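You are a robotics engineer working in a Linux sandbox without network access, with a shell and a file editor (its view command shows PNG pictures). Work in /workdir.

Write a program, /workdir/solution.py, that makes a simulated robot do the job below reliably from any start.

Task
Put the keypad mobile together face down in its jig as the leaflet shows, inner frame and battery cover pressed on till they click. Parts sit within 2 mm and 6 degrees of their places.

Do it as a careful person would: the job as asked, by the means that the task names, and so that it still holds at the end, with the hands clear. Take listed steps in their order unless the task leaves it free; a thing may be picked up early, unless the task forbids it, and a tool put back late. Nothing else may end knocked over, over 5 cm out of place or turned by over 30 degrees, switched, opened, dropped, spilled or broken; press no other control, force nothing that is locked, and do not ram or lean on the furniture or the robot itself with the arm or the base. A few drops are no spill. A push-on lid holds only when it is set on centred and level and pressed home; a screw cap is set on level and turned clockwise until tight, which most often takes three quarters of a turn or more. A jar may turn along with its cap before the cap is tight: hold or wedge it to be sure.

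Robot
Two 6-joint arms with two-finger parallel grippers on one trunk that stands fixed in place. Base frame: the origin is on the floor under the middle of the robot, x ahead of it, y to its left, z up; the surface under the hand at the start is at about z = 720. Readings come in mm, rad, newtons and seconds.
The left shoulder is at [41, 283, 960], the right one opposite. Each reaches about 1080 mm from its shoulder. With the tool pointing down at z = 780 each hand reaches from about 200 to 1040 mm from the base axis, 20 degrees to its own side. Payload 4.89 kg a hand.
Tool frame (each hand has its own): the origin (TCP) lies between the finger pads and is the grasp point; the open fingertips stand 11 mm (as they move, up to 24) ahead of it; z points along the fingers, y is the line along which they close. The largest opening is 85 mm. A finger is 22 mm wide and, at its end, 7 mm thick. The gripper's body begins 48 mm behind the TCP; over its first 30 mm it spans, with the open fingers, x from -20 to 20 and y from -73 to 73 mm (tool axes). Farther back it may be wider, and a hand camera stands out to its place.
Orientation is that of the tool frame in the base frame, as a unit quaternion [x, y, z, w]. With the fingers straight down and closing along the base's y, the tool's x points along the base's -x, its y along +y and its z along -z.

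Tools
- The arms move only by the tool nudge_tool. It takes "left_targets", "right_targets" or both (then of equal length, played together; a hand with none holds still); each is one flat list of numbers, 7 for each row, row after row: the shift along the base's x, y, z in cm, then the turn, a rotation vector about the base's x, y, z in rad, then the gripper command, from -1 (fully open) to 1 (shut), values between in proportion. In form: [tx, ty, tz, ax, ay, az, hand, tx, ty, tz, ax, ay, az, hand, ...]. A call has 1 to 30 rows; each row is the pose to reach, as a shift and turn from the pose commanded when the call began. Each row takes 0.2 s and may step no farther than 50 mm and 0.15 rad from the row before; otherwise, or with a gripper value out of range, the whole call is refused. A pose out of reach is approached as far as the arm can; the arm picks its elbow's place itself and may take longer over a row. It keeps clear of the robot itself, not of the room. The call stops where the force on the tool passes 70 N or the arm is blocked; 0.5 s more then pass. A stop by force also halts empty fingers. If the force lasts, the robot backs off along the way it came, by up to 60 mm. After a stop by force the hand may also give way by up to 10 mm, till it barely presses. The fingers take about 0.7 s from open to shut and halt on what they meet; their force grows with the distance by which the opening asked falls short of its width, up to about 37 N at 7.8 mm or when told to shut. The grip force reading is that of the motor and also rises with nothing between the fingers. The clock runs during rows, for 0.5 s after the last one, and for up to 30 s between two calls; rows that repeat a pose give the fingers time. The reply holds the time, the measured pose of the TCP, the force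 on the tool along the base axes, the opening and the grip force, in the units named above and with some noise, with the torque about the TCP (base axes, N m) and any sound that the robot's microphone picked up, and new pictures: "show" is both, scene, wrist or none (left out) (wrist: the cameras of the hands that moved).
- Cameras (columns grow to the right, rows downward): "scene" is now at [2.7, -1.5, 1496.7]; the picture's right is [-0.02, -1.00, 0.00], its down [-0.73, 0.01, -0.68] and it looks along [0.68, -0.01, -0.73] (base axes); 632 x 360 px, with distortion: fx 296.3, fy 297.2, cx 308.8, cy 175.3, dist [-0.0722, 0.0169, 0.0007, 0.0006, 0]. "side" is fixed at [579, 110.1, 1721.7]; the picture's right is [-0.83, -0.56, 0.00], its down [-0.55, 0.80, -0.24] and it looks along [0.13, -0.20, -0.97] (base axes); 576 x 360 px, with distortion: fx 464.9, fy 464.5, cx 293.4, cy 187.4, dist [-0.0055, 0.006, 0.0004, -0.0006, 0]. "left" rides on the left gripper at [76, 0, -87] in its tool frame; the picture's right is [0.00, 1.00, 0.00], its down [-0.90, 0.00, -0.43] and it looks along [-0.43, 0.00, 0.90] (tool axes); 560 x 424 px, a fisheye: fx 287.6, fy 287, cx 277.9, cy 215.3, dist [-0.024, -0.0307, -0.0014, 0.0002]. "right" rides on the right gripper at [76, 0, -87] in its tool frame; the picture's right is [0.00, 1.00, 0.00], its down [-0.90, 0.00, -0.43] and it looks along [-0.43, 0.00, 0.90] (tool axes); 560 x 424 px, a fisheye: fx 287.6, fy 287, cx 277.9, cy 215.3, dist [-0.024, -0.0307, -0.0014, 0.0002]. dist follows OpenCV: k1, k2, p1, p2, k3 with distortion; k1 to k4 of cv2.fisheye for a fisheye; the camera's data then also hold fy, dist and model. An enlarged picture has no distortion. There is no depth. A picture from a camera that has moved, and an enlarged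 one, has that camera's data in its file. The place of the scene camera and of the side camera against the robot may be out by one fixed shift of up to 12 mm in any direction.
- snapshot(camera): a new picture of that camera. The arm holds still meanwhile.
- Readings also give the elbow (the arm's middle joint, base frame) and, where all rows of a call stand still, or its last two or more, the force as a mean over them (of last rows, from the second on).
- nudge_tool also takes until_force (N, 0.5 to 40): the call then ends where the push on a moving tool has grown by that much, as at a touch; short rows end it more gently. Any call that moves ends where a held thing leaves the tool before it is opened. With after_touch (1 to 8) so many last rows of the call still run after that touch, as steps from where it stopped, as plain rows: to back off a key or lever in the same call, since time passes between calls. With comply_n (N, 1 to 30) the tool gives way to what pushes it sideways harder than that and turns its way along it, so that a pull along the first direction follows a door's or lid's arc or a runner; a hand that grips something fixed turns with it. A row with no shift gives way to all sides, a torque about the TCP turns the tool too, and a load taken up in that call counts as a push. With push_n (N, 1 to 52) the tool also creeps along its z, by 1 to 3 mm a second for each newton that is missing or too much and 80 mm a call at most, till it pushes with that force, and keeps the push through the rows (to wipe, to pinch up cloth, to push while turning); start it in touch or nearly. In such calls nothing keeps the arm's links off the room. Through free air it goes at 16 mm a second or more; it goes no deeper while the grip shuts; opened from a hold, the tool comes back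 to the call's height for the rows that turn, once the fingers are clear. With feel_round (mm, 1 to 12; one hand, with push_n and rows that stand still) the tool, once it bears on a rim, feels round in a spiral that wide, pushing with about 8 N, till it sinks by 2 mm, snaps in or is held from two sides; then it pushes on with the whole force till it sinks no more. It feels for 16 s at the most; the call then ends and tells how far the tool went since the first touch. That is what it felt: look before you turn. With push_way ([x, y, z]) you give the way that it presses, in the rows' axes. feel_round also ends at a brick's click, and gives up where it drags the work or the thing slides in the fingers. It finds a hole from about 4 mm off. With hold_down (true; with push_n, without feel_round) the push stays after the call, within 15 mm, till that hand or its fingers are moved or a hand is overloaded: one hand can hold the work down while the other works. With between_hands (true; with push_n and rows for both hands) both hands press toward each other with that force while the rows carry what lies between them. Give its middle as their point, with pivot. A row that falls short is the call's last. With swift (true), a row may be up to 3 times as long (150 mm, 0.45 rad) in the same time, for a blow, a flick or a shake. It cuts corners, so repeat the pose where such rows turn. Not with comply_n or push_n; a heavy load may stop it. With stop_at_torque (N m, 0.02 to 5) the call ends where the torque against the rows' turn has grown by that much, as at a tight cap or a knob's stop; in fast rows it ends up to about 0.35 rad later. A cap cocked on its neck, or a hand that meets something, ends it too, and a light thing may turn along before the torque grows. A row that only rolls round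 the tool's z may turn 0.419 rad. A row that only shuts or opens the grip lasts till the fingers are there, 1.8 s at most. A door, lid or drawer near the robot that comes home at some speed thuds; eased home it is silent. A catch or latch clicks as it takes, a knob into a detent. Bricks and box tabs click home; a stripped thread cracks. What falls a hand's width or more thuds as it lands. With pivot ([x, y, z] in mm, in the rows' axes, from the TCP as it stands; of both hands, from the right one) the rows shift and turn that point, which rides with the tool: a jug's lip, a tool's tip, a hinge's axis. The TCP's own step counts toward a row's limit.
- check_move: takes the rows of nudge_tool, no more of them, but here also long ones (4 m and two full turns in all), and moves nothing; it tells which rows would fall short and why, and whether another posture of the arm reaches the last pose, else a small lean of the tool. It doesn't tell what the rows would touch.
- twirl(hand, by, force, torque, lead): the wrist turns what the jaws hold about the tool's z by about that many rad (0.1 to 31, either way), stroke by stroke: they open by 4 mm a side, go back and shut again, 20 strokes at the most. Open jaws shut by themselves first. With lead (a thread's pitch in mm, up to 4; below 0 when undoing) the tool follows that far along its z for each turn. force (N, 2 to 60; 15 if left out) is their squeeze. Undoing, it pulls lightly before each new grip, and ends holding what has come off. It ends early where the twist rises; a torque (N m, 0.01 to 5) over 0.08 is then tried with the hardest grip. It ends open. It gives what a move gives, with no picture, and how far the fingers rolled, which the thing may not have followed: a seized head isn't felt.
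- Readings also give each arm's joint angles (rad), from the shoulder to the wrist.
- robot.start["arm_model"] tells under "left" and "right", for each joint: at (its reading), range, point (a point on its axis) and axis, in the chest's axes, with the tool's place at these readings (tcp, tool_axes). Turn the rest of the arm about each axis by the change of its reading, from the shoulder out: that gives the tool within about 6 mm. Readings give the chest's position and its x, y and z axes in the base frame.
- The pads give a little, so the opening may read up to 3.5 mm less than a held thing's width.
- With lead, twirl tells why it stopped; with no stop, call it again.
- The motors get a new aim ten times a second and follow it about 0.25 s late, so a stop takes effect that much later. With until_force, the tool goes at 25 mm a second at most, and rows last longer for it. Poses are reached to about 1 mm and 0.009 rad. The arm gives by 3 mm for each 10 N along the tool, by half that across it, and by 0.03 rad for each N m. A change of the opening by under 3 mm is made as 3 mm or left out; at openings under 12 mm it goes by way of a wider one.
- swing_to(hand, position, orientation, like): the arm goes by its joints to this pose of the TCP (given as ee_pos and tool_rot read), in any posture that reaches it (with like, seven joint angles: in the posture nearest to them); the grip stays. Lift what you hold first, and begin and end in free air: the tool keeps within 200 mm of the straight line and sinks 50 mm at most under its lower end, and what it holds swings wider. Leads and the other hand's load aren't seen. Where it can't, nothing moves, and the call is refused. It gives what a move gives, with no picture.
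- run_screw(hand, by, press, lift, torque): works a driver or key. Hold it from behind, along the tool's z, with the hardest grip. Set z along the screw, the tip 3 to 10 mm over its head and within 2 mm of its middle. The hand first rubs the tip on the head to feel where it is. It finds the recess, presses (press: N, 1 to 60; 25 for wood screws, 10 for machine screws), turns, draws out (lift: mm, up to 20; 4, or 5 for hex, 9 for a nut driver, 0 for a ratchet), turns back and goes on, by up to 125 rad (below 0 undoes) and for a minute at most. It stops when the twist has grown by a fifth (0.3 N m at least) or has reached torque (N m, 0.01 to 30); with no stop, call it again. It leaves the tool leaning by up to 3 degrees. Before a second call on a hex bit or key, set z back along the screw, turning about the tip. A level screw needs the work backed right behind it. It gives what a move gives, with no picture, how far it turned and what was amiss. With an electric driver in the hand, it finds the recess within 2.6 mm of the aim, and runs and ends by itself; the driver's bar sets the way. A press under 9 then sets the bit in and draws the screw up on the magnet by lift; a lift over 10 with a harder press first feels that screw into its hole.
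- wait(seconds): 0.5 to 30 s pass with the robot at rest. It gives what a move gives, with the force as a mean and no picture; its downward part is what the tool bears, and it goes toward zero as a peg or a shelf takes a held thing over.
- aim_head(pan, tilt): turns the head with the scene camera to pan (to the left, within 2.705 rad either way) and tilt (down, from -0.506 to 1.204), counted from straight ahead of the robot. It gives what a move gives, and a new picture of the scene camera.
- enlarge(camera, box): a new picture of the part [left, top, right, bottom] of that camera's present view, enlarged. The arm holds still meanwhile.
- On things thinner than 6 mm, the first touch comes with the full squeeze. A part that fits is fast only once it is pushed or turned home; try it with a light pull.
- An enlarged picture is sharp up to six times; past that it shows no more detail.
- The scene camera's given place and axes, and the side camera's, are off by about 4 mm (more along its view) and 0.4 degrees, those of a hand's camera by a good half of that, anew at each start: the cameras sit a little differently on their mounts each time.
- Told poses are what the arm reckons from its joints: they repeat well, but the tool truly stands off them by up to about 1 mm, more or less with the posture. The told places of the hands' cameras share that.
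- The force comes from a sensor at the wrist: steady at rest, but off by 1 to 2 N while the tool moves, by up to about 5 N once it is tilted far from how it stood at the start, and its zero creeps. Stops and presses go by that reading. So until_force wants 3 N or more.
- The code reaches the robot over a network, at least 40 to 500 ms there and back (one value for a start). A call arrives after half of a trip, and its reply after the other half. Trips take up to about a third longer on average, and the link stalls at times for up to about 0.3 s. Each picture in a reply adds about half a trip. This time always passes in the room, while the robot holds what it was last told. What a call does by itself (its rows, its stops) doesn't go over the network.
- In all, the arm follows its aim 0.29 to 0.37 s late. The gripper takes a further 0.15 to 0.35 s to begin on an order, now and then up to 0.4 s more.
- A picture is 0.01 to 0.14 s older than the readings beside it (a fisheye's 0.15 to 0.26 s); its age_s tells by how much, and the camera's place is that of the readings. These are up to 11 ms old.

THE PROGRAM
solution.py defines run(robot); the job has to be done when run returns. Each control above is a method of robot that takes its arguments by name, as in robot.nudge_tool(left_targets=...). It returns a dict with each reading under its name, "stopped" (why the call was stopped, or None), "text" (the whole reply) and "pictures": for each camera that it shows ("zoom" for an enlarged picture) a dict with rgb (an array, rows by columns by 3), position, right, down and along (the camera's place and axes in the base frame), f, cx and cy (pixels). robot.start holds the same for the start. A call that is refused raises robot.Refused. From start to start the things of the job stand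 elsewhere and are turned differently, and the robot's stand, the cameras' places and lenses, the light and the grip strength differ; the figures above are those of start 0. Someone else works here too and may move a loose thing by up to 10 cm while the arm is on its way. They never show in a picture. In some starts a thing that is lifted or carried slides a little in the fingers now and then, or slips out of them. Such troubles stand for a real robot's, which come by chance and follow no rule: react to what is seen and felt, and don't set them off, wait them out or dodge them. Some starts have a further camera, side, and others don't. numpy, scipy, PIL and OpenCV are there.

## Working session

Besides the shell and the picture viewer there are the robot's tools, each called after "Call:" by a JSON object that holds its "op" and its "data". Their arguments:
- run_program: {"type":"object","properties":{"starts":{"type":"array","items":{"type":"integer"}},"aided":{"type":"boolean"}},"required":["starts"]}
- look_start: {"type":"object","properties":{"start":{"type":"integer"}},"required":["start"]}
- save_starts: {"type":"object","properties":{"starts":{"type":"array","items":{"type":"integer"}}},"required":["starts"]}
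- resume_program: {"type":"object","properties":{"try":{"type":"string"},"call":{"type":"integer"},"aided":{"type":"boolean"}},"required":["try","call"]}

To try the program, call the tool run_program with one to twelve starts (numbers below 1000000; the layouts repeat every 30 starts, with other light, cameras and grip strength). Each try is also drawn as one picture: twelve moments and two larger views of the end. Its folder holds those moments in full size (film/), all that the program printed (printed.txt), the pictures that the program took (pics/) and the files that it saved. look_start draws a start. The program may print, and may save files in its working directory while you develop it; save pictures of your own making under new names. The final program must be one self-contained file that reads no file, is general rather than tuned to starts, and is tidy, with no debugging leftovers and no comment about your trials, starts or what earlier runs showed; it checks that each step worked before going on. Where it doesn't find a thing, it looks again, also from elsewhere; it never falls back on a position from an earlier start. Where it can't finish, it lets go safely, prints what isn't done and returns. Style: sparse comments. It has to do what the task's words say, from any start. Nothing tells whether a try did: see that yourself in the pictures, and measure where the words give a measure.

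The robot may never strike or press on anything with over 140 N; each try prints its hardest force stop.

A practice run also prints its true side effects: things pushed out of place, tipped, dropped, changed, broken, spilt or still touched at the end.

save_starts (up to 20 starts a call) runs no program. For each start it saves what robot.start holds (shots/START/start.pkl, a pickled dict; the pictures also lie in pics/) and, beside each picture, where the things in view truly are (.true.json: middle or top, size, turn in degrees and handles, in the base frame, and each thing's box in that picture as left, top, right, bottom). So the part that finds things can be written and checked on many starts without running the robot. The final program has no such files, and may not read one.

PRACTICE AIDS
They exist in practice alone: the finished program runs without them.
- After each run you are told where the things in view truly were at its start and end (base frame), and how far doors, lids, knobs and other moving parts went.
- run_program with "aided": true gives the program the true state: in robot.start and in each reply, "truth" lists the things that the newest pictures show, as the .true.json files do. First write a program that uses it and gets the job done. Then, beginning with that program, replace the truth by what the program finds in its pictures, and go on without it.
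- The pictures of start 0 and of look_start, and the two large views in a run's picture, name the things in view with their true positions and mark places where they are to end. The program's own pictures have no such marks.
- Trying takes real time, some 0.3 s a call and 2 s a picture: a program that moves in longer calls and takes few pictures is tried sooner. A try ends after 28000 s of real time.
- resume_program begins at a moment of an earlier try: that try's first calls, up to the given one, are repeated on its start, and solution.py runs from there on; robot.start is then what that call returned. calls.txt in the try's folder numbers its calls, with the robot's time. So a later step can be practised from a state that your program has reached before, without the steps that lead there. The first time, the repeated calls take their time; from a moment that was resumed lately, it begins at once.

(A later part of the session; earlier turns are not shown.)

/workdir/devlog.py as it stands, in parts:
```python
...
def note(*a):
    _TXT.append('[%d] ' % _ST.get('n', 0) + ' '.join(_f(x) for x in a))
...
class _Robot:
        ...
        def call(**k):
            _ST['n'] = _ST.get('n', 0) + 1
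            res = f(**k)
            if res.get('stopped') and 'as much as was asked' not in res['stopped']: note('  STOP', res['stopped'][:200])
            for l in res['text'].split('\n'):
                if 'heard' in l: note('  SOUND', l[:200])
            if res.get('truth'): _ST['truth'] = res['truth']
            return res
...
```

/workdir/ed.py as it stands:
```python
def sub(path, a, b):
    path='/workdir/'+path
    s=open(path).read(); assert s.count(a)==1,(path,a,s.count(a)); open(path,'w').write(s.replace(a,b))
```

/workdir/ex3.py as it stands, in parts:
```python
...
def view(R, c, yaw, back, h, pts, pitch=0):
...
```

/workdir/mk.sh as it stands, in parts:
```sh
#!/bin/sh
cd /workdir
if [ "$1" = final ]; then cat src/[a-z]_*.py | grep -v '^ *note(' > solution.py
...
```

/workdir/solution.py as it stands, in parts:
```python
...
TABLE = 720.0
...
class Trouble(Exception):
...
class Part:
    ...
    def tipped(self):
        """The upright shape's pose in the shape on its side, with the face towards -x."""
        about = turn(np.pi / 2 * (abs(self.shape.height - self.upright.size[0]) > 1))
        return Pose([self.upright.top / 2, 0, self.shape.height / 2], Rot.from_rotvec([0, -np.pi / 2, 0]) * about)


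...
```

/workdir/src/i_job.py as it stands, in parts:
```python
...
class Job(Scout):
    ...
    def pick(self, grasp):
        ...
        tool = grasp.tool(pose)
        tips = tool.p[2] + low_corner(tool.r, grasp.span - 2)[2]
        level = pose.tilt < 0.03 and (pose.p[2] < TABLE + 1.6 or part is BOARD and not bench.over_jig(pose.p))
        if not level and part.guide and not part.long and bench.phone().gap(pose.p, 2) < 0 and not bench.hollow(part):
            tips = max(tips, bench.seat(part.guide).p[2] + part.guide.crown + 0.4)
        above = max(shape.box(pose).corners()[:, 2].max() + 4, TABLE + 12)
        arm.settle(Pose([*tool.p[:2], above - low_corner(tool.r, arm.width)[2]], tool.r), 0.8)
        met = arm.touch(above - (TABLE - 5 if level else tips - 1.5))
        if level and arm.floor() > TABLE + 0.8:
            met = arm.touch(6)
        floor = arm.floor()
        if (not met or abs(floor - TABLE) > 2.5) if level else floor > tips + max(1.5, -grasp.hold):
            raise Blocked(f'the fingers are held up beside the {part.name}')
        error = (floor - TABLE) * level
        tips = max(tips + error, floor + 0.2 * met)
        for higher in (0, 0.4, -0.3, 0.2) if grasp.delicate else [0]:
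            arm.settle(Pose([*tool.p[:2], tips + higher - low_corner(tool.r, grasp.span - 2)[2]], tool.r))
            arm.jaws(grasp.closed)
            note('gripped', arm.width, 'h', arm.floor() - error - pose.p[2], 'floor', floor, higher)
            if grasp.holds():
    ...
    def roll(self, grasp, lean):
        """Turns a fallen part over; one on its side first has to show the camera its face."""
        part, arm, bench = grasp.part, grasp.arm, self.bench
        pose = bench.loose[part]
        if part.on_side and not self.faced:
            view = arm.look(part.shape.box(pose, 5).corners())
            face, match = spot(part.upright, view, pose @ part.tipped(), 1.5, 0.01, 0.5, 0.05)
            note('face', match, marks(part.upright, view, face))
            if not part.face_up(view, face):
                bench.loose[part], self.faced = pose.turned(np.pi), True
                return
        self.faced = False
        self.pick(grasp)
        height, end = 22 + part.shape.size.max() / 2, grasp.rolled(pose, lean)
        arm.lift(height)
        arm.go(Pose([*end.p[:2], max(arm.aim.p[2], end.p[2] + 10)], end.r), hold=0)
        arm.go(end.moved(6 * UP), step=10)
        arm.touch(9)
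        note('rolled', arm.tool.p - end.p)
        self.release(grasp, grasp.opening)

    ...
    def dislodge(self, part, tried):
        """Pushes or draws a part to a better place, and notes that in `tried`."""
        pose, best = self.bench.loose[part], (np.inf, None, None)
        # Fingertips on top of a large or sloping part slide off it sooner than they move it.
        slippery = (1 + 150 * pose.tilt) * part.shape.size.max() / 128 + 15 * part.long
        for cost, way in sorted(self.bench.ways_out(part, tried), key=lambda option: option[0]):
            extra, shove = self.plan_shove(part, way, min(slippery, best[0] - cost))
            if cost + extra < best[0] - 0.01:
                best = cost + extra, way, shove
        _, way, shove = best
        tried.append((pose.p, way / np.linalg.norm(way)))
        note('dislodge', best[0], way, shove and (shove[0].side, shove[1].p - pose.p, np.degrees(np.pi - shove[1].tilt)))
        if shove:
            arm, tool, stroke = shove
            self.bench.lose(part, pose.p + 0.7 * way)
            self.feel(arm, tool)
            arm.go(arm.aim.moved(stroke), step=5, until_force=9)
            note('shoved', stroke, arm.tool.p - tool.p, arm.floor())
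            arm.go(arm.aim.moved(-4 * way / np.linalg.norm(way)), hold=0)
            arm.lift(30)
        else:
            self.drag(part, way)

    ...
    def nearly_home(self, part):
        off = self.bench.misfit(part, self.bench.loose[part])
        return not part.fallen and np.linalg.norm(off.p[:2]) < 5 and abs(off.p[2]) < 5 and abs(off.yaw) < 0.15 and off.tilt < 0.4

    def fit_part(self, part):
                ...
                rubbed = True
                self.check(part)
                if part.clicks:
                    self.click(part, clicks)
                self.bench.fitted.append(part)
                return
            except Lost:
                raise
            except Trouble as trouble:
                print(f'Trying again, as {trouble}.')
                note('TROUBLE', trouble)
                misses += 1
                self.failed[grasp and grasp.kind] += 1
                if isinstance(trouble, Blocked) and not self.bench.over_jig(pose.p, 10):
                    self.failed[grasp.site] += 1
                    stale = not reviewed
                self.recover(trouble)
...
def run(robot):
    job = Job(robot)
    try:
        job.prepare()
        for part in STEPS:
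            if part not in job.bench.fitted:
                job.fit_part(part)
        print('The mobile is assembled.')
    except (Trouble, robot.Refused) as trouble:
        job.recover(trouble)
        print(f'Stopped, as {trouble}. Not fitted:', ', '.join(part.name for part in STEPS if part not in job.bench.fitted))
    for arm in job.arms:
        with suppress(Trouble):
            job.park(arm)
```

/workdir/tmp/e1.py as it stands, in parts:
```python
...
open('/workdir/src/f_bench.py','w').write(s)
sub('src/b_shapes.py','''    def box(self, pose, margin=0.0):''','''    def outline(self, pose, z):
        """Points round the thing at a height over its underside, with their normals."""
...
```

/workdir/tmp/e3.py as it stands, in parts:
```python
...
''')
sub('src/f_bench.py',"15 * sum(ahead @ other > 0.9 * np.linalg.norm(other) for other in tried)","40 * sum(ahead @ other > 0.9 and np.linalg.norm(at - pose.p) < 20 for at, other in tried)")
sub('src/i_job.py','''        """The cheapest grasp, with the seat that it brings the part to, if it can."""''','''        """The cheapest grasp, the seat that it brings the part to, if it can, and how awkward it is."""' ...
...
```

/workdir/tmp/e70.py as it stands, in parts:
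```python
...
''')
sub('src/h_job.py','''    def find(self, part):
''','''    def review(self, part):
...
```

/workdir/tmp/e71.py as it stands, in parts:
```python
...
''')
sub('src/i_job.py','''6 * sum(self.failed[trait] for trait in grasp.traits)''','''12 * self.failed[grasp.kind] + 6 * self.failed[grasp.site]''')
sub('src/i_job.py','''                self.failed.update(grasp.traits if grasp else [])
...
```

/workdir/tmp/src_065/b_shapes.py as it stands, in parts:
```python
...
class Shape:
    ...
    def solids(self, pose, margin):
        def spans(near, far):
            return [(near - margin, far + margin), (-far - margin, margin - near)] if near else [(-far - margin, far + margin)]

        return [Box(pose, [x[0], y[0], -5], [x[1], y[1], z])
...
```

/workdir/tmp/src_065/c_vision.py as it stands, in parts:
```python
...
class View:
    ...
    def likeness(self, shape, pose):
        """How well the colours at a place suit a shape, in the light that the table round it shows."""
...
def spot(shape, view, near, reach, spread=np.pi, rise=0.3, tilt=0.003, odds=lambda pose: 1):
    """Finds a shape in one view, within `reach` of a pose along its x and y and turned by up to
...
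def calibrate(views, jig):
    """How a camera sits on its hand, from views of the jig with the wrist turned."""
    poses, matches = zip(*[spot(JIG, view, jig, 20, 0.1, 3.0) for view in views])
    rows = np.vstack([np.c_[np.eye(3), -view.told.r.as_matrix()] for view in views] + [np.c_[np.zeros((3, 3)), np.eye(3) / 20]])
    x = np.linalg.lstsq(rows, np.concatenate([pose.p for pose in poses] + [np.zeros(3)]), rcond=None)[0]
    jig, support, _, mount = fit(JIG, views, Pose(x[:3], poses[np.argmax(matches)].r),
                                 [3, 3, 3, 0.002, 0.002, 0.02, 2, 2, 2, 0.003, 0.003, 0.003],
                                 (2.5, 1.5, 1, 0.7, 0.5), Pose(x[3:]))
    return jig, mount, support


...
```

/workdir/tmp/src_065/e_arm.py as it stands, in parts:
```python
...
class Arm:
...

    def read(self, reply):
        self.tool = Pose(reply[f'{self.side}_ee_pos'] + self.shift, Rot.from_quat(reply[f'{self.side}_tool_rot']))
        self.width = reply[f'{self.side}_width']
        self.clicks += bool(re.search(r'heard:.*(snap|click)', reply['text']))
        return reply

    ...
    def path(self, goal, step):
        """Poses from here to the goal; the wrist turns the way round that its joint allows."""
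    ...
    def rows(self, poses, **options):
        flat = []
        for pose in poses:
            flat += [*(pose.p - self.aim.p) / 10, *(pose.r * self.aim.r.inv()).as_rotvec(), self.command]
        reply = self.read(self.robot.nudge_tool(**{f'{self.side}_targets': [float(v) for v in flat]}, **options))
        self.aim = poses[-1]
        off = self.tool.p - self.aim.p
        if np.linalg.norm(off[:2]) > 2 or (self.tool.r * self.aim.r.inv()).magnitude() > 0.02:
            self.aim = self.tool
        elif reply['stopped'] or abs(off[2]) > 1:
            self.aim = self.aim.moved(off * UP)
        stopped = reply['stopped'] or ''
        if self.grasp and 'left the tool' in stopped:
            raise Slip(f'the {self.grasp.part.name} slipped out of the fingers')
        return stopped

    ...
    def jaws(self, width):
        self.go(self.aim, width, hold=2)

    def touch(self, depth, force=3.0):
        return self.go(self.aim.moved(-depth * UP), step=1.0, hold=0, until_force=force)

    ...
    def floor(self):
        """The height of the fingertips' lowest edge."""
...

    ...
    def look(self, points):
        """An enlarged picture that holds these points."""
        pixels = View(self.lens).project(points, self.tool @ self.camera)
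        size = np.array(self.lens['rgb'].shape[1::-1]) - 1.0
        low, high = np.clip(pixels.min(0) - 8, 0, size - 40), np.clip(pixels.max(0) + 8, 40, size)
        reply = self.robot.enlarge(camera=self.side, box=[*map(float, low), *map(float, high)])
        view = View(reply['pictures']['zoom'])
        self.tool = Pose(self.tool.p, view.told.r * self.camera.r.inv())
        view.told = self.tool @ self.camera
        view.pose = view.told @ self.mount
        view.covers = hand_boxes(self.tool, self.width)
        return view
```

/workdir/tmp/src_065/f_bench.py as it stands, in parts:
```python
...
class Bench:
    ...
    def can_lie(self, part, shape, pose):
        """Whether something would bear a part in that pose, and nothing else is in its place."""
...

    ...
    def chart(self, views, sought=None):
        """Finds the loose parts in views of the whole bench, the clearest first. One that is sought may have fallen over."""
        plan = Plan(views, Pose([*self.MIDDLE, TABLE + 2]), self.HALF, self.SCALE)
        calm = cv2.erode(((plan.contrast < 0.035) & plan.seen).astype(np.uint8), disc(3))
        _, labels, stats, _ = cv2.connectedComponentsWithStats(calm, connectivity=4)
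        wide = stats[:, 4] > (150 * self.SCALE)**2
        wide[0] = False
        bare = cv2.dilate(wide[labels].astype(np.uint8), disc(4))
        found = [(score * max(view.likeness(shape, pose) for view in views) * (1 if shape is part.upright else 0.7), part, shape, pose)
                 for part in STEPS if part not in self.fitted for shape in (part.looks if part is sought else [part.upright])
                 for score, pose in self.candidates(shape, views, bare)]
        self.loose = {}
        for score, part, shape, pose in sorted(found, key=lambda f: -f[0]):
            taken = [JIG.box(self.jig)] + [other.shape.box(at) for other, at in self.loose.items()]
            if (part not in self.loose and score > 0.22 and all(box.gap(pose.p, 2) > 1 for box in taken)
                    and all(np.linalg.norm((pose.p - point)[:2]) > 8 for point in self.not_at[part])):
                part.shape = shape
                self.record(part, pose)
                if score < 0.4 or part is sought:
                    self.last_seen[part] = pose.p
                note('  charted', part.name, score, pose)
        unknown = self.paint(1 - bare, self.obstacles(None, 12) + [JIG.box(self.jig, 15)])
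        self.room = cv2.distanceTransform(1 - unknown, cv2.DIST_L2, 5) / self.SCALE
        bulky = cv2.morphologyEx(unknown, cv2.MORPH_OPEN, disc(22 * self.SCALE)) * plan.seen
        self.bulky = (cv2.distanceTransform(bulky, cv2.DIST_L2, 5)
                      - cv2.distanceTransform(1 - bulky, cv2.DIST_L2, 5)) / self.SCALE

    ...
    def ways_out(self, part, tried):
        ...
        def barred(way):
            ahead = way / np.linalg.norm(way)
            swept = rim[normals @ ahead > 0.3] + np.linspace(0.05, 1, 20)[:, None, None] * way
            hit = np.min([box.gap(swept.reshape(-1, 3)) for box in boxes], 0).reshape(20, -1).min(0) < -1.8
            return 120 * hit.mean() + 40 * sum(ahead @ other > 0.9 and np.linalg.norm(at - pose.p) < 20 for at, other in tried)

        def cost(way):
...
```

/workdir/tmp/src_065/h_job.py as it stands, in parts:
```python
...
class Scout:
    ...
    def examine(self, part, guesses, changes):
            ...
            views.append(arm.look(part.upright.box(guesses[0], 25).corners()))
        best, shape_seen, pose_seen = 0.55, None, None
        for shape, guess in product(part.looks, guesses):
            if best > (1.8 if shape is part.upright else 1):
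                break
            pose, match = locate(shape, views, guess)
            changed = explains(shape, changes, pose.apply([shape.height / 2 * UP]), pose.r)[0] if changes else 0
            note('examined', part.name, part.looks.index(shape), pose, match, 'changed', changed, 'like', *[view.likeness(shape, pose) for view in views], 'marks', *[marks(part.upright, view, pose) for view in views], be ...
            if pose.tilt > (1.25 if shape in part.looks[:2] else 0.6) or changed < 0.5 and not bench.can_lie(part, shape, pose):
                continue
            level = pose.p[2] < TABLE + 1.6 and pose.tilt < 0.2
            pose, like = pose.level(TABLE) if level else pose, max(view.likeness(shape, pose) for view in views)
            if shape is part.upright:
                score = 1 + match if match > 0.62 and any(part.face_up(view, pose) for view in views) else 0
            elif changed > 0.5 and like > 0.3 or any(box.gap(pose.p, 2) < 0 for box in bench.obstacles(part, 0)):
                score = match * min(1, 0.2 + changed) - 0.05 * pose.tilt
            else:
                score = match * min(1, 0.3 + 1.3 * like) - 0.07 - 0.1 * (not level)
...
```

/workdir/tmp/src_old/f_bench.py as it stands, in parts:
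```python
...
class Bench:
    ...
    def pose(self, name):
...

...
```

```bash
cd /workdir; for r in 043_start15 047_start14; do tail -5 runs/$r/printed.txt | cut -c1-200; done; cat > tmp/e72.py <<'E'
import sys; sys.path.insert(0,'/workdir')
from ed import sub
sub('src/i_job.py','''            face, match = spot(part.upright, view, pose @ part.tipped(), 1.5, 0.01, 0.5, 0.05)
            note('face', match, marks''','''            face, _ = spot(part.upright, view, pose @ part.tipped(), 1.5, 0.01, 0.5, 0.05)
            note('face', marks''')
sub('src/i_job.py','''        if level and arm.floor() > TABLE + 0.8:
            met = arm.touch(6)
''','''        if level and arm.floor() > TABLE + 0.8:
            arm.jaws(grasp.opening - 4)
            met = arm.touch(6)
''')
sub('src/e_arm.py','''    def read(self, reply):
''','''    def call(self, control, **arguments):
        try:
            return getattr(self.robot, control)(**arguments)
        except self.robot.Refused as refusal:
            raise Trouble(f'a call was refused ({refusal})') from refusal

    def read(self, reply):
''')
sub('src/e_arm.py','''self.robot.nudge_tool(**{''','''self.call('nudge_tool', **{''')
sub('src/e_arm.py','''self.robot.enlarge(camera''','''self.call('enlarge', camera''')
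sub('src/i_job.py','''except (Trouble, robot.Refused) as trouble:''','''except Trouble as trouble:''')
sub('src/i_job.py','''"""Pushes or draws a part to a better place, and notes that in `tried`."""''','''"""Pushes or draws a part to a better place, and adds the way to `tried`."""''')
sub('src/b_shapes.py','''            return [(near - margin, far + margin), (-far - margin, margin - near)] if near else [(-far - margin, far + margin)]
''','''            far = far + margin
            return [(near - margin, far), (-far, margin - near)] if near else [(-far, far)]
''')
sub('src/c_vision.py','''    rows = np.vstack([np.c_[np.eye(3), -view.told.r.as_matrix()] for view in views] + [np.c_[np.zeros((3, 3)), np.eye(3) / 20]])
''','''    rows = np.vstack([np.c_[np.eye(3), -view.told.r.as_matrix()] for view in views]
                     + [np.c_[np.zeros((3, 3)), np.eye(3) / 20]])
''')
sub('src/f_bench.py','''"""Finds the loose parts in views of the whole bench, the clearest first. One that is sought may have fallen over."""''',
 '''"""Finds the loose parts in views of the whole bench, the clearest first. A sought one may have fallen over."""''')
sub('src/f_bench.py','''        found = [(score * max(view.likeness(shape, pose) for view in views) * (1 if shape is part.upright else 0.7), part, shape, pose)
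                 for part in STEPS if part not in self.fitted for shape in (part.looks if part is sought else [part.upright])
''','''        found = [(score * max(view.likeness(shape, pose) for view in views) * (1 if shape is part.upright else 0.7),
                  part, shape, pose)
                 for part in STEPS if part not in self.fitted
                 for shape in (part.looks if part is sought else [part.upright])
''')
sub('src/f_bench.py','''            return 120 * hit.mean() + 40 * sum(ahead @ other > 0.9 and np.linalg.norm(at - pose.p) < 20 for at, other in tried)
''','''            repeats = sum(ahead @ other > 0.9 and np.linalg.norm(at - pose.p) < 20 for at, other in tried)
            return 120 * hit.mean() + 40 * repeats
''')
sub('src/h_job.py','''            if pose.tilt > (1.25 if shape in part.looks[:2] else 0.6) or changed < 0.5 and not bench.can_lie(part, shape, pose):
''','''            steepest = 1.25 if shape in part.looks[:2] else 0.6
            if pose.tilt > steepest or changed < 0.5 and not bench.can_lie(part, shape, pose):
''')
sub('src/i_job.py','''        return not part.fallen and np.linalg.norm(off.p[:2]) < 5 and abs(off.p[2]) < 5 and abs(off.yaw) < 0.15 and off.tilt < 0.4
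''','''        close = np.linalg.norm(off.p[:2]) < 5 and abs(off.p[2]) < 5
        return close and not part.fallen and abs(off.yaw) < 0.15 and off.tilt < 0.4
''')
E
python3 tmp/e72.py; cp solution.py tmp/final_065.py; ./mk.sh final; diff tmp/final_065.py solution.py
```

```text
    found += [(match, shape, pose)] * (match > 0.72)
             ~~~~~~~~~~~~~~~~~~~~~~~^~~~~~~~~~~~~~~~
TypeError: can't multiply sequence by non-int of type 'numpy.bool'

real 18s cpu 7s
    bench, pose = self.bench, self.bench.loose[part]
                              ~~~~~~~~~~~~~~~~^^^^^^
KeyError: <<run_path>.Part object at 0x7f67421b4b50>

real 458s cpu 118s
207c207,208
<             return [(near - margin, far + margin), (-far - margin, margin - near)] if near else [(-far - margin, far + margin)]
---
>             far = far + margin
>             return [(near - margin, far), (-far, margin - near)] if near else [(-far, far)]
506c507,508
<     rows = np.vstack([np.c_[np.eye(3), -view.told.r.as_matrix()] for view in views] + [np.c_[np.zeros((3, 3)), np.eye(3) / 20]])
---
>     rows = np.vstack([np.c_[np.eye(3), -view.told.r.as_matrix()] for view in views]
>                      + [np.c_[np.zeros((3, 3)), np.eye(3) / 20]])
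702a705,710
>     def call(self, control, **arguments):
>         try:
>             return getattr(self.robot, control)(**arguments)
>         except self.robot.Refused as refusal:
>             raise Trouble(f'a call was refused ({refusal})') from refusal
> 
765c773
<         reply = self.read(self.robot.nudge_tool(**{f'{self.side}_targets': [float(v) for v in flat]}, **options))
---
>         reply = self.read(self.call('nudge_tool', **{f'{self.side}_targets': [float(v) for v in flat]}, **options))
832c840
<         reply = self.robot.enlarge(camera=self.side, box=[*map(float, low), *map(float, high)])
---
>         reply = self.call('enlarge', camera=self.side, box=[*map(float, low), *map(float, high)])
927c935
<         """Finds the loose parts in views of the whole bench, the clearest first. One that is sought may have fallen over."""
---
>         """Finds the loose parts in views of the whole bench, the clearest first. A sought one may have fallen over."""
934,935c942,945
<         found = [(score * max(view.likeness(shape, pose) for view in views) * (1 if shape is part.upright else 0.7), part, shape, pose)
<                  for part in STEPS if part not in self.fitted for shape in (part.looks if part is sought else [part.upright])
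---
>         found = [(score * max(view.likeness(shape, pose) for view in views) * (1 if shape is part.upright else 0.7),
>                   part, shape, pose)
>                  for part in STEPS if part not in self.fitted
>                  for shape in (part.looks if part is sought else [part.upright])
975c985,986
<             return 120 * hit.mean() + 40 * sum(ahead @ other > 0.9 and np.linalg.norm(at - pose.p) < 20 for at, other in tried)
---
>             repeats = sum(ahead @ other > 0.9 and np.linalg.norm(at - pose.p) < 20 for at, other in tried)
>             return 120 * hit.mean() + 40 * repeats
1230c1241,1242
<             if pose.tilt > (1.25 if shape in part.looks[:2] else 0.6) or changed < 0.5 and not bench.can_lie(part, shape, pose):
---
>             steepest = 1.25 if shape in part.looks[:2] else 0.6
>             if pose.tilt > steepest or changed < 0.5 and not bench.can_lie(part, shape, pose):
1402a1415
>             arm.jaws(grasp.opening - 4)
1500c1513
<             face, match = spot(part.upright, view, pose @ part.tipped(), 1.5, 0.01, 0.5, 0.05)
---
>             face, _ = spot(part.upright, view, pose @ part.tipped(), 1.5, 0.01, 0.5, 0.05)
1586c1599
<         """Pushes or draws a part to a better place, and notes that in `tried`."""
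---
>         """Pushes or draws a part to a better place, and adds the way to `tried`."""
1682c1695,1696
<         return not part.fallen and np.linalg.norm(off.p[:2]) < 5 and abs(off.p[2]) < 5 and abs(off.yaw) < 0.15 and off.tilt < 0.4
---
>         close = np.linalg.norm(off.p[:2]) < 5 and abs(off.p[2]) < 5
>         return close and not part.fallen and abs(off.yaw) < 0.15 and off.tilt < 0.4
1749c1763
<     except (Trouble, robot.Refused) as trouble:
---
>     except Trouble as trouble:
```

```bash
cd /workdir; tail -14 runs/047_start14/printed.txt | cut -c1-160 | head -12; cat runs/0[2-6]*/printed.txt | grep "not where it was" | sort | uniq -c | sort -rn; grep -l "main board is not where" runs/*/printed.txt; python3 - <<'E'
src=open('/workdir/solution.py').read()
print([(i+1,len(l)) for i,l in enumerate(src.split('\n')) if len(l)>122])
E
```

```text
    if 'experiment' in globals(): return experiment(job)
                                         ~~~~~~~~~~^^^^^
  File "solution.py", line 1719, in experiment
    if step(job,part): break
       ~~~~^^^^^^^^^^
  File "solution.py", line 1694, in step
    grasp,lean=job.plan_roll(part)
               ~~~~~~~~~~~~~^^^^^^
  File "solution.py", line 1235, in plan_roll
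    bench, pose = self.bench, self.bench.loose[part]
                              ~~~~~~~~~~~~~~~~^^^^^^
KeyError: <<run_path>.Part object at 0x7f67421b4b50>
     27 Trying again, as the main board is not where it was.
     11 Trying again, as the inner frame is not where it was.
      8 Trying again, as the earpiece is not where it was.
      7 Trying again, as the keypad is not where it was.
      5 Trying again, as the front shell is not where it was.
      5 Trying again, as the camera is not where it was.
      3 Trying again, as the vibration motor is not where it was.
      3 Trying again, as the charging socket is not where it was.
      3 Trying again, as the battery is not where it was.
      2 Trying again, as the torch lamp is not where it was.
      2 Trying again, as the ringer is not where it was.
      2 Trying again, as the display is not where it was.
      2 Trying again, as the battery cover is not where it was.
      2    trouble the vibration motor is not where it was
      1    trouble the keypad is not where it was
      1    trouble the display is not where it was
runs/024_start4/printed.txt
runs/032_start1/printed.txt
runs/032_start11/printed.txt
runs/059_start65/printed.txt
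runs/062_start75/printed.txt
runs/062_start76/printed.txt
runs/062_start79/printed.txt
runs/064_start92/printed.txt
[(1380, 124), (1765, 124)]
```

```bash
cd /workdir; cp -r src tmp/src_066; cp solution.py tmp/final_066.py; python3 -c "import solution" && grep -c "note(" solution.py
```

```text
0
```

Call:
{"op": "run_program", "data": {"starts": [101,104,107,110,113,116,119,122,125,128,136,138]}}

```text
start 101: the program ran to its end; ended at 1529 s after 688 calls; force stops 0; side effects: none; picture: runs/066_start101/film.png
truly, at the start (base frame, mm): blue front shell middle [645.0, -280.0, 725.0], turned -8.0 degrees; red earpiece middle [748.0, 30.0, 722.0], turned -151.0 degrees; silver charging socket middle [572.0, 166.0, 722.0], turned -131.0 degrees; white display middle [769.0, 159.0, 722.0], turned 96.0 degrees; grey keypad middle [813.0, 76.0, 723.0], turned -113.0 degrees; green main board middle [894.0, -19.0, 730.0], turned -93.0 degrees; yellow torch lamp middle [626.0, -187.0, 723.0], turned -52.0 degrees; black phone camera middle [739.0, -31.0, 723.0], turned 140.0 degrees; gold vibration motor middle [839.0, -251.0, 723.0], turned 61.0 degrees; orange ringer middle [862.0, -117.0, 723.0], turned -81.0 degrees; keypad mobile battery middle [856.0, -179.0, 723.0], turned -125.0 degrees; grey inner frame middle [597.0, -57.0, 725.0], turned -78.0 degrees; blue battery cover middle [647.0, 118.0, 724.0], turned -78.0 degrees; return label middle [823.0, 255.0, 795.0], turned -90.0 degrees; brown mailer right inner wall middle [672.0, 317.0, 721.0], turned to 0.0 degrees (shut 90.0, open 0.0); brown mailer right wall top middle [672.0, 349.0, 721.0], turned to 0.0 degrees (shut 90.0, open 0.0)
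truly, at the end (base frame, mm): blue front shell middle [790.0, -80.0, 741.0], turned -90.0 degrees; red earpiece middle [789.0, -26.0, 740.0], turned -90.0 degrees; silver charging socket middle [790.0, -135.0, 740.0], turned 90.0 degrees; white display middle [790.0, -55.0, 740.0], turned -90.0 degrees; grey keypad middle [790.0, -103.0, 740.0], turned -90.0 degrees; green main board middle [790.0, -80.0, 745.0], turned -90.0 degrees; yellow torch lamp middle [790.0, -26.0, 751.0], turned 90.0 degrees; black phone camera middle [790.0, -40.0, 751.0], turned 180.0 degrees; gold vibration motor middle [790.0, -77.0, 751.0], turned 149.0 degrees; orange ringer middle [790.0, -58.0, 751.0], turned 90.0 degrees; keypad mobile battery middle [790.0, -112.0, 751.0], turned -90.0 degrees; grey inner frame middle [790.0, -80.0, 745.0], turned -90.0 degrees; blue battery cover middle [790.0, -80.0, 752.0], turned -90.0 degrees; brown mailer front wall middle [586.0, 510.0, 721.0], turned to 0.0 degrees (shut 90.0, open 0.0); brown mailer left front ear middle [587.0, 630.0, 721.0], turned to -0.0 degrees (shut 90.0, open 0.0); brown mailer right front ear middle [587.0, 390.0, 721.0], turned to -0.0 degrees (shut 90.0, open 0.0)
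truly, parts that move: brown mailer right inner wall turns from 90 (shut) to 0 (open) degrees: 0 at the start, 0 to 0 on the way, 0 at the end; brown mailer right wall top turns from 90 (shut) to 0 (open) degrees: 0 at the start, 0 to 0 on the way, 0 at the end; brown mailer right lid wing turns from 90 (shut) to 0 (open) degrees: 0 at the start, 0 to 0 on the way, 0 at the end; brown mailer front wall turns from 90 (shut) to 0 (open) degrees: 0 at the start, 0 to 0 on the way, 0 at the end; brown mailer left front ear turns from 90 (shut) to 0 (open) degrees: -0 at the start, -0 to -0 on the way, -0 at the end; brown mailer right front ear turns from 90 (shut) to 0 (open) degrees: -0 at the start, -0 to -0 on the way, -0 at the end
Trying again, as the charging socket slipped out of the fingers.
Trying again, as the fingers are held up beside the charging socket.
Trying again, as the fingers are held up beside the charging socket.
Trying again, as the fingers are held up beside the camera.
Trying again, as the fingers are held up beside the camera.
Trying again, as the fingers are held up beside the camera.
The mobile is assembled.

start 104: the program ran to its end; ended at 1280 s after 646 calls; force stops 0; side effects: none; picture: runs/066_start104/film.png
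truly, at the start (base frame, mm): blue front shell middle [568.0, 58.0, 725.0], turned 63.0 degrees; red earpiece middle [754.0, -87.0, 722.0], turned 146.0 degrees; silver charging socket middle [701.0, 401.0, 722.0], turned 18.0 degrees; white display middle [891.0, 266.0, 722.0], turned 94.0 degrees; grey keypad middle [725.0, 277.0, 723.0], turned 83.0 degrees; green main board middle [861.0, 163.0, 730.0], turned -53.0 degrees; yellow torch lamp middle [718.0, -8.0, 723.0], turned 176.0 degrees; black phone camera middle [675.0, 54.0, 723.0], turned 59.0 degrees; gold vibration motor middle [805.0, -67.0, 723.0], turned -150.0 degrees; orange ringer middle [671.0, -50.0, 723.0], turned 65.0 degrees; keypad mobile battery middle [866.0, -29.0, 723.0], turned -140.0 degrees; grey inner frame middle [644.0, -114.0, 725.0], turned 2.0 degrees; blue battery cover middle [570.0, 281.0, 724.0], turned -96.0 degrees; return label middle [773.0, 455.0, 795.0], turned -90.0 degrees; label feeder middle [816.0, 455.0, 757.0], turned -90.0 degrees; brown mailer right inner wall middle [622.0, 517.0, 721.0], turned to 0.0 degrees (shut 90.0, open 0.0)
truly, at the end (base frame, mm): blue front shell middle [740.0, 120.0, 741.0], turned -90.0 degrees; red earpiece middle [740.0, 174.0, 740.0], turned 90.0 degrees; silver charging socket middle [740.0, 65.0, 740.0], turned -90.0 degrees; white display middle [739.0, 145.0, 740.0], turned -90.0 degrees; grey keypad middle [740.0, 97.0, 740.0], turned -90.0 degrees; green main board middle [740.0, 120.0, 745.0], turned -90.0 degrees; yellow torch lamp middle [740.0, 174.0, 751.0], turned -89.0 degrees; black phone camera middle [740.0, 160.0, 751.0], turned -180.0 degrees; gold vibration motor middle [739.0, 123.0, 751.0], turned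 -58.0 degrees; orange ringer middle [740.0, 142.0, 751.0], turned 90.0 degrees; keypad mobile battery middle [740.0, 88.0, 751.0], turned -90.0 degrees; grey inner frame middle [740.0, 120.0, 745.0], turned -90.0 degrees; blue battery cover middle [740.0, 120.0, 752.0], turned -90.0 degrees; brown mailer right front ear middle [537.0, 590.0, 721.0], turned to -0.0 degrees (shut 90.0, open 0.0); brown mailer right inner wall middle [622.0, 517.0, 721.0], turned to 0.0 degrees (shut 90.0, open 0.0); brown mailer right wall top middle [622.0, 549.0, 721.0], turned to 0.0 degrees (shut 90.0, open 0.0)
truly, parts that move: brown mailer right inner wall turns from 90 (shut) to 0 (open) degrees: 0 at the start, 0 to 0 on the way, 0 at the end; brown mailer right front ear turns from 90 (shut) to 0 (open) degrees: -0 at the start, -0 to -0 on the way, -0 at the end; brown mailer right wall top turns from 90 (shut) to 0 (open) degrees: 0 at the start, 0 to 0 on the way, 0 at the end
Trying again, as the front shell slipped out of the fingers.
Trying again, as the earpiece has slid in the fingers.
Trying again, as the torch lamp has slid in the fingers.
The mobile is assembled.

start 107: the program ran to its end; ended at 1162 s after 570 calls; force stops 0; side effects: none; picture: runs/066_start107/film.png
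truly, at the start (base frame, mm): blue front shell middle [697.0, -74.0, 725.0], turned -67.0 degrees; silver charging socket middle [607.0, 315.0, 722.0], turned 143.0 degrees; white display middle [665.0, 207.0, 722.0], turned 59.0 degrees; grey keypad middle [677.0, 110.0, 723.0], turned 15.0 degrees; green main board middle [874.0, 153.0, 730.0], turned -87.0 degrees; yellow torch lamp middle [548.0, 104.0, 723.0], turned -62.0 degrees; orange ringer middle [719.0, 30.0, 723.0], turned -57.0 degrees; keypad mobile battery middle [803.0, -22.0, 723.0], turned 16.0 degrees; grey inner frame middle [574.0, -90.0, 725.0], turned 105.0 degrees; blue battery cover middle [705.0, 328.0, 724.0], turned -171.0 degrees; brown mailer right inner wall middle [672.0, 517.0, 721.0], turned to 0.0 degrees (shut 90.0, open 0.0); return label middle [823.0, 455.0, 795.0], turned -90.0 degrees; brown mailer right wall top middle [672.0, 549.0, 721.0], turned to 0.0 degrees (shut 90.0, open 0.0); brown mailer right front ear middle [587.0, 590.0, 721.0], turned to -0.0 degrees (shut 90.0, open 0.0); brown mailer right outer wall middle [672.0, 582.0, 721.0], turned to -0.0 degrees (shut 90.0, open 0.0)
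truly, at the end (base frame, mm): blue front shell middle [790.0, 119.0, 741.0], turned -90.0 degrees; silver charging socket middle [789.0, 64.0, 740.0], turned 90.0 degrees; white display middle [790.0, 144.0, 740.0], turned -90.0 degrees; grey keypad middle [790.0, 96.0, 740.0], turned -90.0 degrees; green main board middle [789.0, 119.0, 745.0], turned -90.0 degrees; yellow torch lamp middle [790.0, 174.0, 751.0], turned 90.0 degrees; orange ringer middle [790.0, 141.0, 751.0], turned 90.0 degrees; keypad mobile battery middle [790.0, 87.0, 751.0], turned -90.0 degrees; grey inner frame middle [790.0, 119.0, 745.0], turned -90.0 degrees; blue battery cover middle [790.0, 119.0, 752.0], turned -90.0 degrees; brown mailer right front ear middle [587.0, 590.0, 721.0], turned to -0.0 degrees (shut 90.0, open 0.0); brown mailer front wall middle [586.0, 710.0, 721.0], turned to 0.0 degrees (shut 90.0, open 0.0); brown mailer right inner wall middle [672.0, 517.0, 721.0], turned to 0.0 degrees (shut 90.0, open 0.0); brown mailer right wall top middle [672.0, 549.0, 721.0], turned to 0.0 degrees (shut 90.0, open 0.0); brown mailer right outer wall middle [672.0, 582.0, 721.0], turned to -0.0 degrees (shut 90.0, open 0.0); brown mailer middle [672.0, 710.0, 721.0], turned -90.0 degrees
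truly, parts that move: brown mailer right inner wall turns from 90 (shut) to 0 (open) degrees: 0 at the start, 0 to 0 on the way, 0 at the end; brown mailer right wall top turns from 90 (shut) to 0 (open) degrees: 0 at the start, 0 to 0 on the way, 0 at the end; brown mailer right front ear turns from 90 (shut) to 0 (open) degrees: -0 at the start, -0 to -0 on the way, -0 at the end; brown mailer right outer wall turns from 90 (shut) to 0 (open) degrees: -0 at the start, -0 to -0 on the way, -0 at the end; brown mailer front wall turns from 90 (shut) to 0 (open) degrees: 0 at the start, 0 to 0 on the way, 0 at the end; brown mailer right lid wing turns from 90 (shut) to 0 (open) degrees: 0 at the start, 0 to 0 on the way, 0 at the end; brown mailer right back ear turns from 90 (shut) to 0 (open) degrees: 0 at the start, 0 to 0 on the way, 0 at the end
Trying again, as the fingers missed the earpiece.
Trying again, as the earpiece is not where it was.
The mobile is assembled.

start 110: the program ran to its end; ended at 1020 s after 525 calls; force stops 0; side effects: none; picture: runs/066_start110/film.png
truly, at the start (base frame, mm): blue front shell middle [716.0, -39.0, 725.0], turned -91.0 degrees; red earpiece middle [753.0, 113.0, 722.0], turned -80.0 degrees; silver charging socket middle [786.0, 134.0, 722.0], turned -25.0 degrees; white display middle [870.0, -174.0, 722.0], turned 1.0 degrees; grey keypad middle [647.0, 70.0, 723.0], turned -30.0 degrees; green main board middle [951.0, -8.0, 730.0], turned -89.0 degrees; yellow torch lamp middle [840.0, -258.0, 723.0], turned 64.0 degrees; black phone camera middle [873.0, 115.0, 723.0], turned 1.0 degrees; gold vibration motor middle [928.0, -266.0, 723.0], turned 51.0 degrees; orange ringer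 middle [916.0, -109.0, 723.0], turned 143.0 degrees; keypad mobile battery middle [761.0, -276.0, 723.0], turned 37.0 degrees; grey inner frame middle [635.0, -178.0, 725.0], turned -85.0 degrees; blue battery cover middle [672.0, 222.0, 724.0], turned 78.0 degrees; brown mailer right inner wall middle [722.0, 367.0, 721.0], turned to 0.0 degrees (shut 90.0, open 0.0); brown mailer right front ear middle [637.0, 440.0, 721.0], turned to -0.0 degrees (shut 90.0, open 0.0); brown mailer right wall top middle [722.0, 399.0, 721.0], turned to 0.0 degrees (shut 90.0, open 0.0)
truly, at the end (base frame, mm): blue front shell middle [840.0, -30.0, 741.0], turned -90.0 degrees; red earpiece middle [840.0, 24.0, 740.0], turned 90.0 degrees; silver charging socket middle [840.0, -85.0, 740.0], turned -90.0 degrees; white display middle [840.0, -5.0, 740.0], turned -90.0 degrees; grey keypad middle [840.0, -53.0, 740.0], turned -90.0 degrees; green main board middle [840.0, -30.0, 745.0], turned -90.0 degrees; yellow torch lamp middle [840.0, 24.0, 751.0], turned 90.0 degrees; black phone camera middle [840.0, 10.0, 751.0], turned 90.0 degrees; gold vibration motor middle [840.0, -27.0, 751.0], turned 146.0 degrees; orange ringer middle [840.0, -8.0, 751.0], turned -90.0 degrees; keypad mobile battery middle [840.0, -62.0, 751.0], turned -90.0 degrees; grey inner frame middle [840.0, -30.0, 745.0], turned -90.0 degrees; blue battery cover middle [840.0, -30.0, 752.0], turned -90.0 degrees; brown mailer front wall middle [636.0, 560.0, 721.0], turned to 0.0 degrees (shut 90.0, open 0.0); brown mailer right front ear middle [637.0, 440.0, 721.0], turned to -0.0 degrees (shut 90.0, open 0.0); brown mailer left front ear middle [637.0, 680.0, 721.0], turned to -0.0 degrees (shut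 90.0, open 0.0)
truly, parts that move: brown mailer right inner wall turns from 90 (shut) to 0 (open) degrees: 0 at the start, 0 to 0 on the way, 0 at the end; brown mailer right front ear turns from 90 (shut) to 0 (open) degrees: -0 at the start, -0 to -0 on the way, -0 at the end; brown mailer right wall top turns from 90 (shut) to 0 (open) degrees: 0 at the start, 0 to 0 on the way, 0 at the end; brown mailer front wall turns from 90 (shut) to 0 (open) degrees: 0 at the start, 0 to 0 on the way, 0 at the end; brown mailer left front ear turns from 90 (shut) to 0 (open) degrees: -0 at the start, -0 to -0 on the way, -0 at the end; brown mailer right outer wall turns from 90 (shut) to 0 (open) degrees: -0 at the start, -0 to -0 on the way, -0 at the end
The mobile is assembled.

start 113: the program ran to its end; ended at 1388 s after 628 calls; force stops 0; side effects: none; picture: runs/066_start113/film.png
truly, at the start (base frame, mm): blue front shell middle [757.0, -41.0, 725.0], turned -83.0 degrees; red earpiece middle [656.0, 47.0, 722.0], turned -153.0 degrees; silver charging socket middle [908.0, 97.0, 722.0], turned 40.0 degrees; white display middle [871.0, 179.0, 722.0], turned 113.0 degrees; grey keypad middle [915.0, -204.0, 723.0], turned -29.0 degrees; green main board middle [936.0, -26.0, 730.0], turned -97.0 degrees; yellow torch lamp middle [973.0, -254.0, 723.0], turned -52.0 degrees; black phone camera middle [725.0, -170.0, 723.0], turned -158.0 degrees; gold vibration motor middle [856.0, -257.0, 723.0], turned 4.0 degrees; orange ringer middle [894.0, -141.0, 723.0], turned 101.0 degrees; keypad mobile battery middle [819.0, -190.0, 723.0], turned -22.0 degrees; grey inner frame middle [625.0, -122.0, 725.0], turned -92.0 degrees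; blue battery cover middle [710.0, 209.0, 724.0], turned -84.0 degrees; return label middle [873.0, 305.0, 795.0], turned -90.0 degrees; brown mailer right inner wall middle [722.0, 367.0, 721.0], turned to 0.0 degrees (shut 90.0, open 0.0); brown mailer right wall top middle [722.0, 399.0, 721.0], turned to 0.0 degrees (shut 90.0, open 0.0)
truly, at the end (base frame, mm): blue front shell middle [840.0, -30.0, 741.0], turned -90.0 degrees; red earpiece middle [839.0, 24.0, 740.0], turned -90.0 degrees; silver charging socket middle [840.0, -85.0, 740.0], turned -90.0 degrees; white display middle [839.0, -5.0, 740.0], turned -90.0 degrees; grey keypad middle [839.0, -53.0, 740.0], turned -90.0 degrees; green main board middle [839.0, -30.0, 745.0], turned -90.0 degrees; yellow torch lamp middle [840.0, 25.0, 751.0], turned -90.0 degrees; black phone camera middle [840.0, 10.0, 751.0], turned -89.0 degrees; gold vibration motor middle [840.0, -26.0, 751.0], turned 98.0 degrees; orange ringer middle [840.0, -8.0, 751.0], turned -90.0 degrees; keypad mobile battery middle [839.0, -62.0, 751.0], turned -91.0 degrees; grey inner frame middle [840.0, -30.0, 745.0], turned -90.0 degrees; blue battery cover middle [840.0, -30.0, 752.0], turned -90.0 degrees; brown mailer front wall middle [636.0, 560.0, 721.0], turned to 0.0 degrees (shut 90.0, open 0.0); brown mailer right front ear middle [637.0, 440.0, 721.0], turned to -0.0 degrees (shut 90.0, open 0.0); brown mailer left front ear middle [637.0, 680.0, 721.0], turned to -0.0 degrees (shut 90.0, open 0.0)
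truly, parts that move: brown mailer right inner wall turns from 90 (shut) to 0 (open) degrees: 0 at the start, 0 to 0 on the way, 0 at the end; brown mailer right wall top turns from 90 (shut) to 0 (open) degrees: 0 at the start, 0 to 0 on the way, 0 at the end; brown mailer front wall turns from 90 (shut) to 0 (open) degrees: 0 at the start, 0 to 0 on the way, 0 at the end; brown mailer right front ear turns from 90 (shut) to 0 (open) degrees: -0 at the start, -0 to -0 on the way, -0 at the end; brown mailer left front ear turns from 90 (shut) to 0 (open) degrees: -0 at the start, -0 to -0 on the way, -0 at the end
Trying again, as the fingers missed the front shell.
Trying again, as the display is not where it was.
The mobile is assembled.

start 116: the program ran to its end; ended at 1856 s after 875 calls; force stops 0; side effects: none; picture: runs/066_start116/film.png
truly, at the start (base frame, mm): blue front shell middle [748.0, -186.0, 725.0], turned -49.0 degrees; red earpiece middle [744.0, -75.0, 722.0], turned 30.0 degrees; silver charging socket middle [634.0, -99.0, 722.0], turned -52.0 degrees; white display middle [608.0, 201.0, 722.0], turned -77.0 degrees; grey keypad middle [830.0, 77.0, 723.0], turned -125.0 degrees; green main board middle [948.0, -2.0, 730.0], turned -94.0 degrees; yellow torch lamp middle [598.0, -286.0, 723.0], turned 24.0 degrees; black phone camera middle [776.0, -39.0, 723.0], turned 36.0 degrees; gold vibration motor middle [709.0, -288.0, 723.0], turned -33.0 degrees; orange ringer middle [969.0, -325.0, 723.0], turned 157.0 degrees; keypad mobile battery middle [872.0, -250.0, 723.0], turned -25.0 degrees; grey inner frame middle [666.0, 20.0, 725.0], turned -120.0 degrees; blue battery cover middle [749.0,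 195.0, 724.0], turned -112.0 degrees; return label middle [873.0, 255.0, 795.0], turned -90.0 degrees; brown mailer right inner wall middle [722.0, 317.0, 721.0], turned to 0.0 degrees (shut 90.0, open 0.0); brown mailer right wall top middle [722.0, 349.0, 721.0], turned to 0.0 degrees (shut 90.0, open 0.0)
truly, at the end (base frame, mm): blue front shell middle [840.0, -80.0, 741.0], turned -90.0 degrees; red earpiece middle [841.0, -26.0, 740.0], turned 90.0 degrees; silver charging socket middle [840.0, -135.0, 740.0], turned -90.0 degrees; white display middle [840.0, -55.0, 740.0], turned -90.0 degrees; grey keypad middle [840.0, -103.0, 740.0], turned -90.0 degrees; green main board middle [841.0, -80.0, 745.0], turned -90.0 degrees; yellow torch lamp middle [840.0, -25.0, 751.0], turned -89.0 degrees; black phone camera middle [841.0, -40.0, 751.0], turned 90.0 degrees; gold vibration motor middle [841.0, -77.0, 751.0], turned 57.0 degrees; orange ringer middle [841.0, -58.0, 751.0], turned -90.0 degrees; keypad mobile battery middle [840.0, -112.0, 751.0], turned -90.0 degrees; grey inner frame middle [840.0, -80.0, 745.0], turned -90.0 degrees; blue battery cover middle [840.0, -80.0, 752.0], turned -90.0 degrees; brown mailer front wall middle [636.0, 510.0, 721.0], turned to 0.0 degrees (shut 90.0, open 0.0); brown mailer left front ear middle [637.0, 630.0, 721.0], turned to -0.0 degrees (shut 90.0, open 0.0); brown mailer right front ear middle [637.0, 390.0, 721.0], turned to -0.0 degrees (shut 90.0, open 0.0)
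truly, parts that move: brown mailer right inner wall turns from 90 (shut) to 0 (open) degrees: 0 at the start, 0 to 0 on the way, 0 at the end; brown mailer right wall top turns from 90 (shut) to 0 (open) degrees: 0 at the start, 0 to 0 on the way, 0 at the end; brown mailer right front ear turns from 90 (shut) to 0 (open) degrees: -0 at the start, -0 to -0 on the way, -0 at the end; brown mailer front wall turns from 90 (shut) to 0 (open) degrees: 0 at the start, 0 to 0 on the way, 0 at the end; brown mailer left front ear turns from 90 (shut) to 0 (open) degrees: -0 at the start, -0 to -0 on the way, -0 at the end
Trying again, as the main board slipped out of the fingers.
Trying again, as the fingers missed the main board.
Trying again, as the fingers missed the main board.
Trying again, as the fingers missed the main board.
Trying again, as the fingers missed the main board.
Trying again, as the torch lamp slipped out of the fingers.
Trying again, as the battery cover slipped out of the fingers.
The mobile is assembled.

start 119: the program ran to its end; ended at 1609 s after 722 calls; force stops 0; side effects: none; picture: runs/066_start119/film.png
truly, at the start (base frame, mm): blue front shell middle [805.0, -69.0, 725.0], turned -104.0 degrees; red earpiece middle [828.0, 36.0, 722.0], turned 25.0 degrees; silver charging socket middle [910.0, -168.0, 722.0], turned -97.0 degrees; white display middle [643.0, 123.0, 722.0], turned -175.0 degrees; grey keypad middle [953.0, 67.0, 723.0], turned -30.0 degrees; green main board middle [1000.0, -66.0, 730.0], turned -77.0 degrees; yellow torch lamp middle [777.0, -319.0, 723.0], turned 8.0 degrees; black phone camera middle [641.0, -75.0, 723.0], turned -76.0 degrees; gold vibration motor middle [722.0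, -208.0, 723.0], turned 59.0 degrees; orange ringer middle [895.0, -257.0, 723.0], turned -11.0 degrees; keypad mobile battery middle [962.0, -236.0, 723.0], turned 101.0 degrees; grey inner frame middle [700.0, -63.0, 725.0], turned -95.0 degrees; blue battery cover middle [758.0, 117.0, 724.0], turned 19.0 degrees; brown mailer right front ear middle [687.0, 390.0, 721.0], turned to -0.0 degrees (shut 90.0, open 0.0); brown mailer right inner wall middle [772.0, 317.0, 721.0], turned to 0.0 degrees (shut 90.0, open 0.0); brown mailer right wall top middle [772.0, 349.0, 721.0], turned to 0.0 degrees (shut 90.0, open 0.0)
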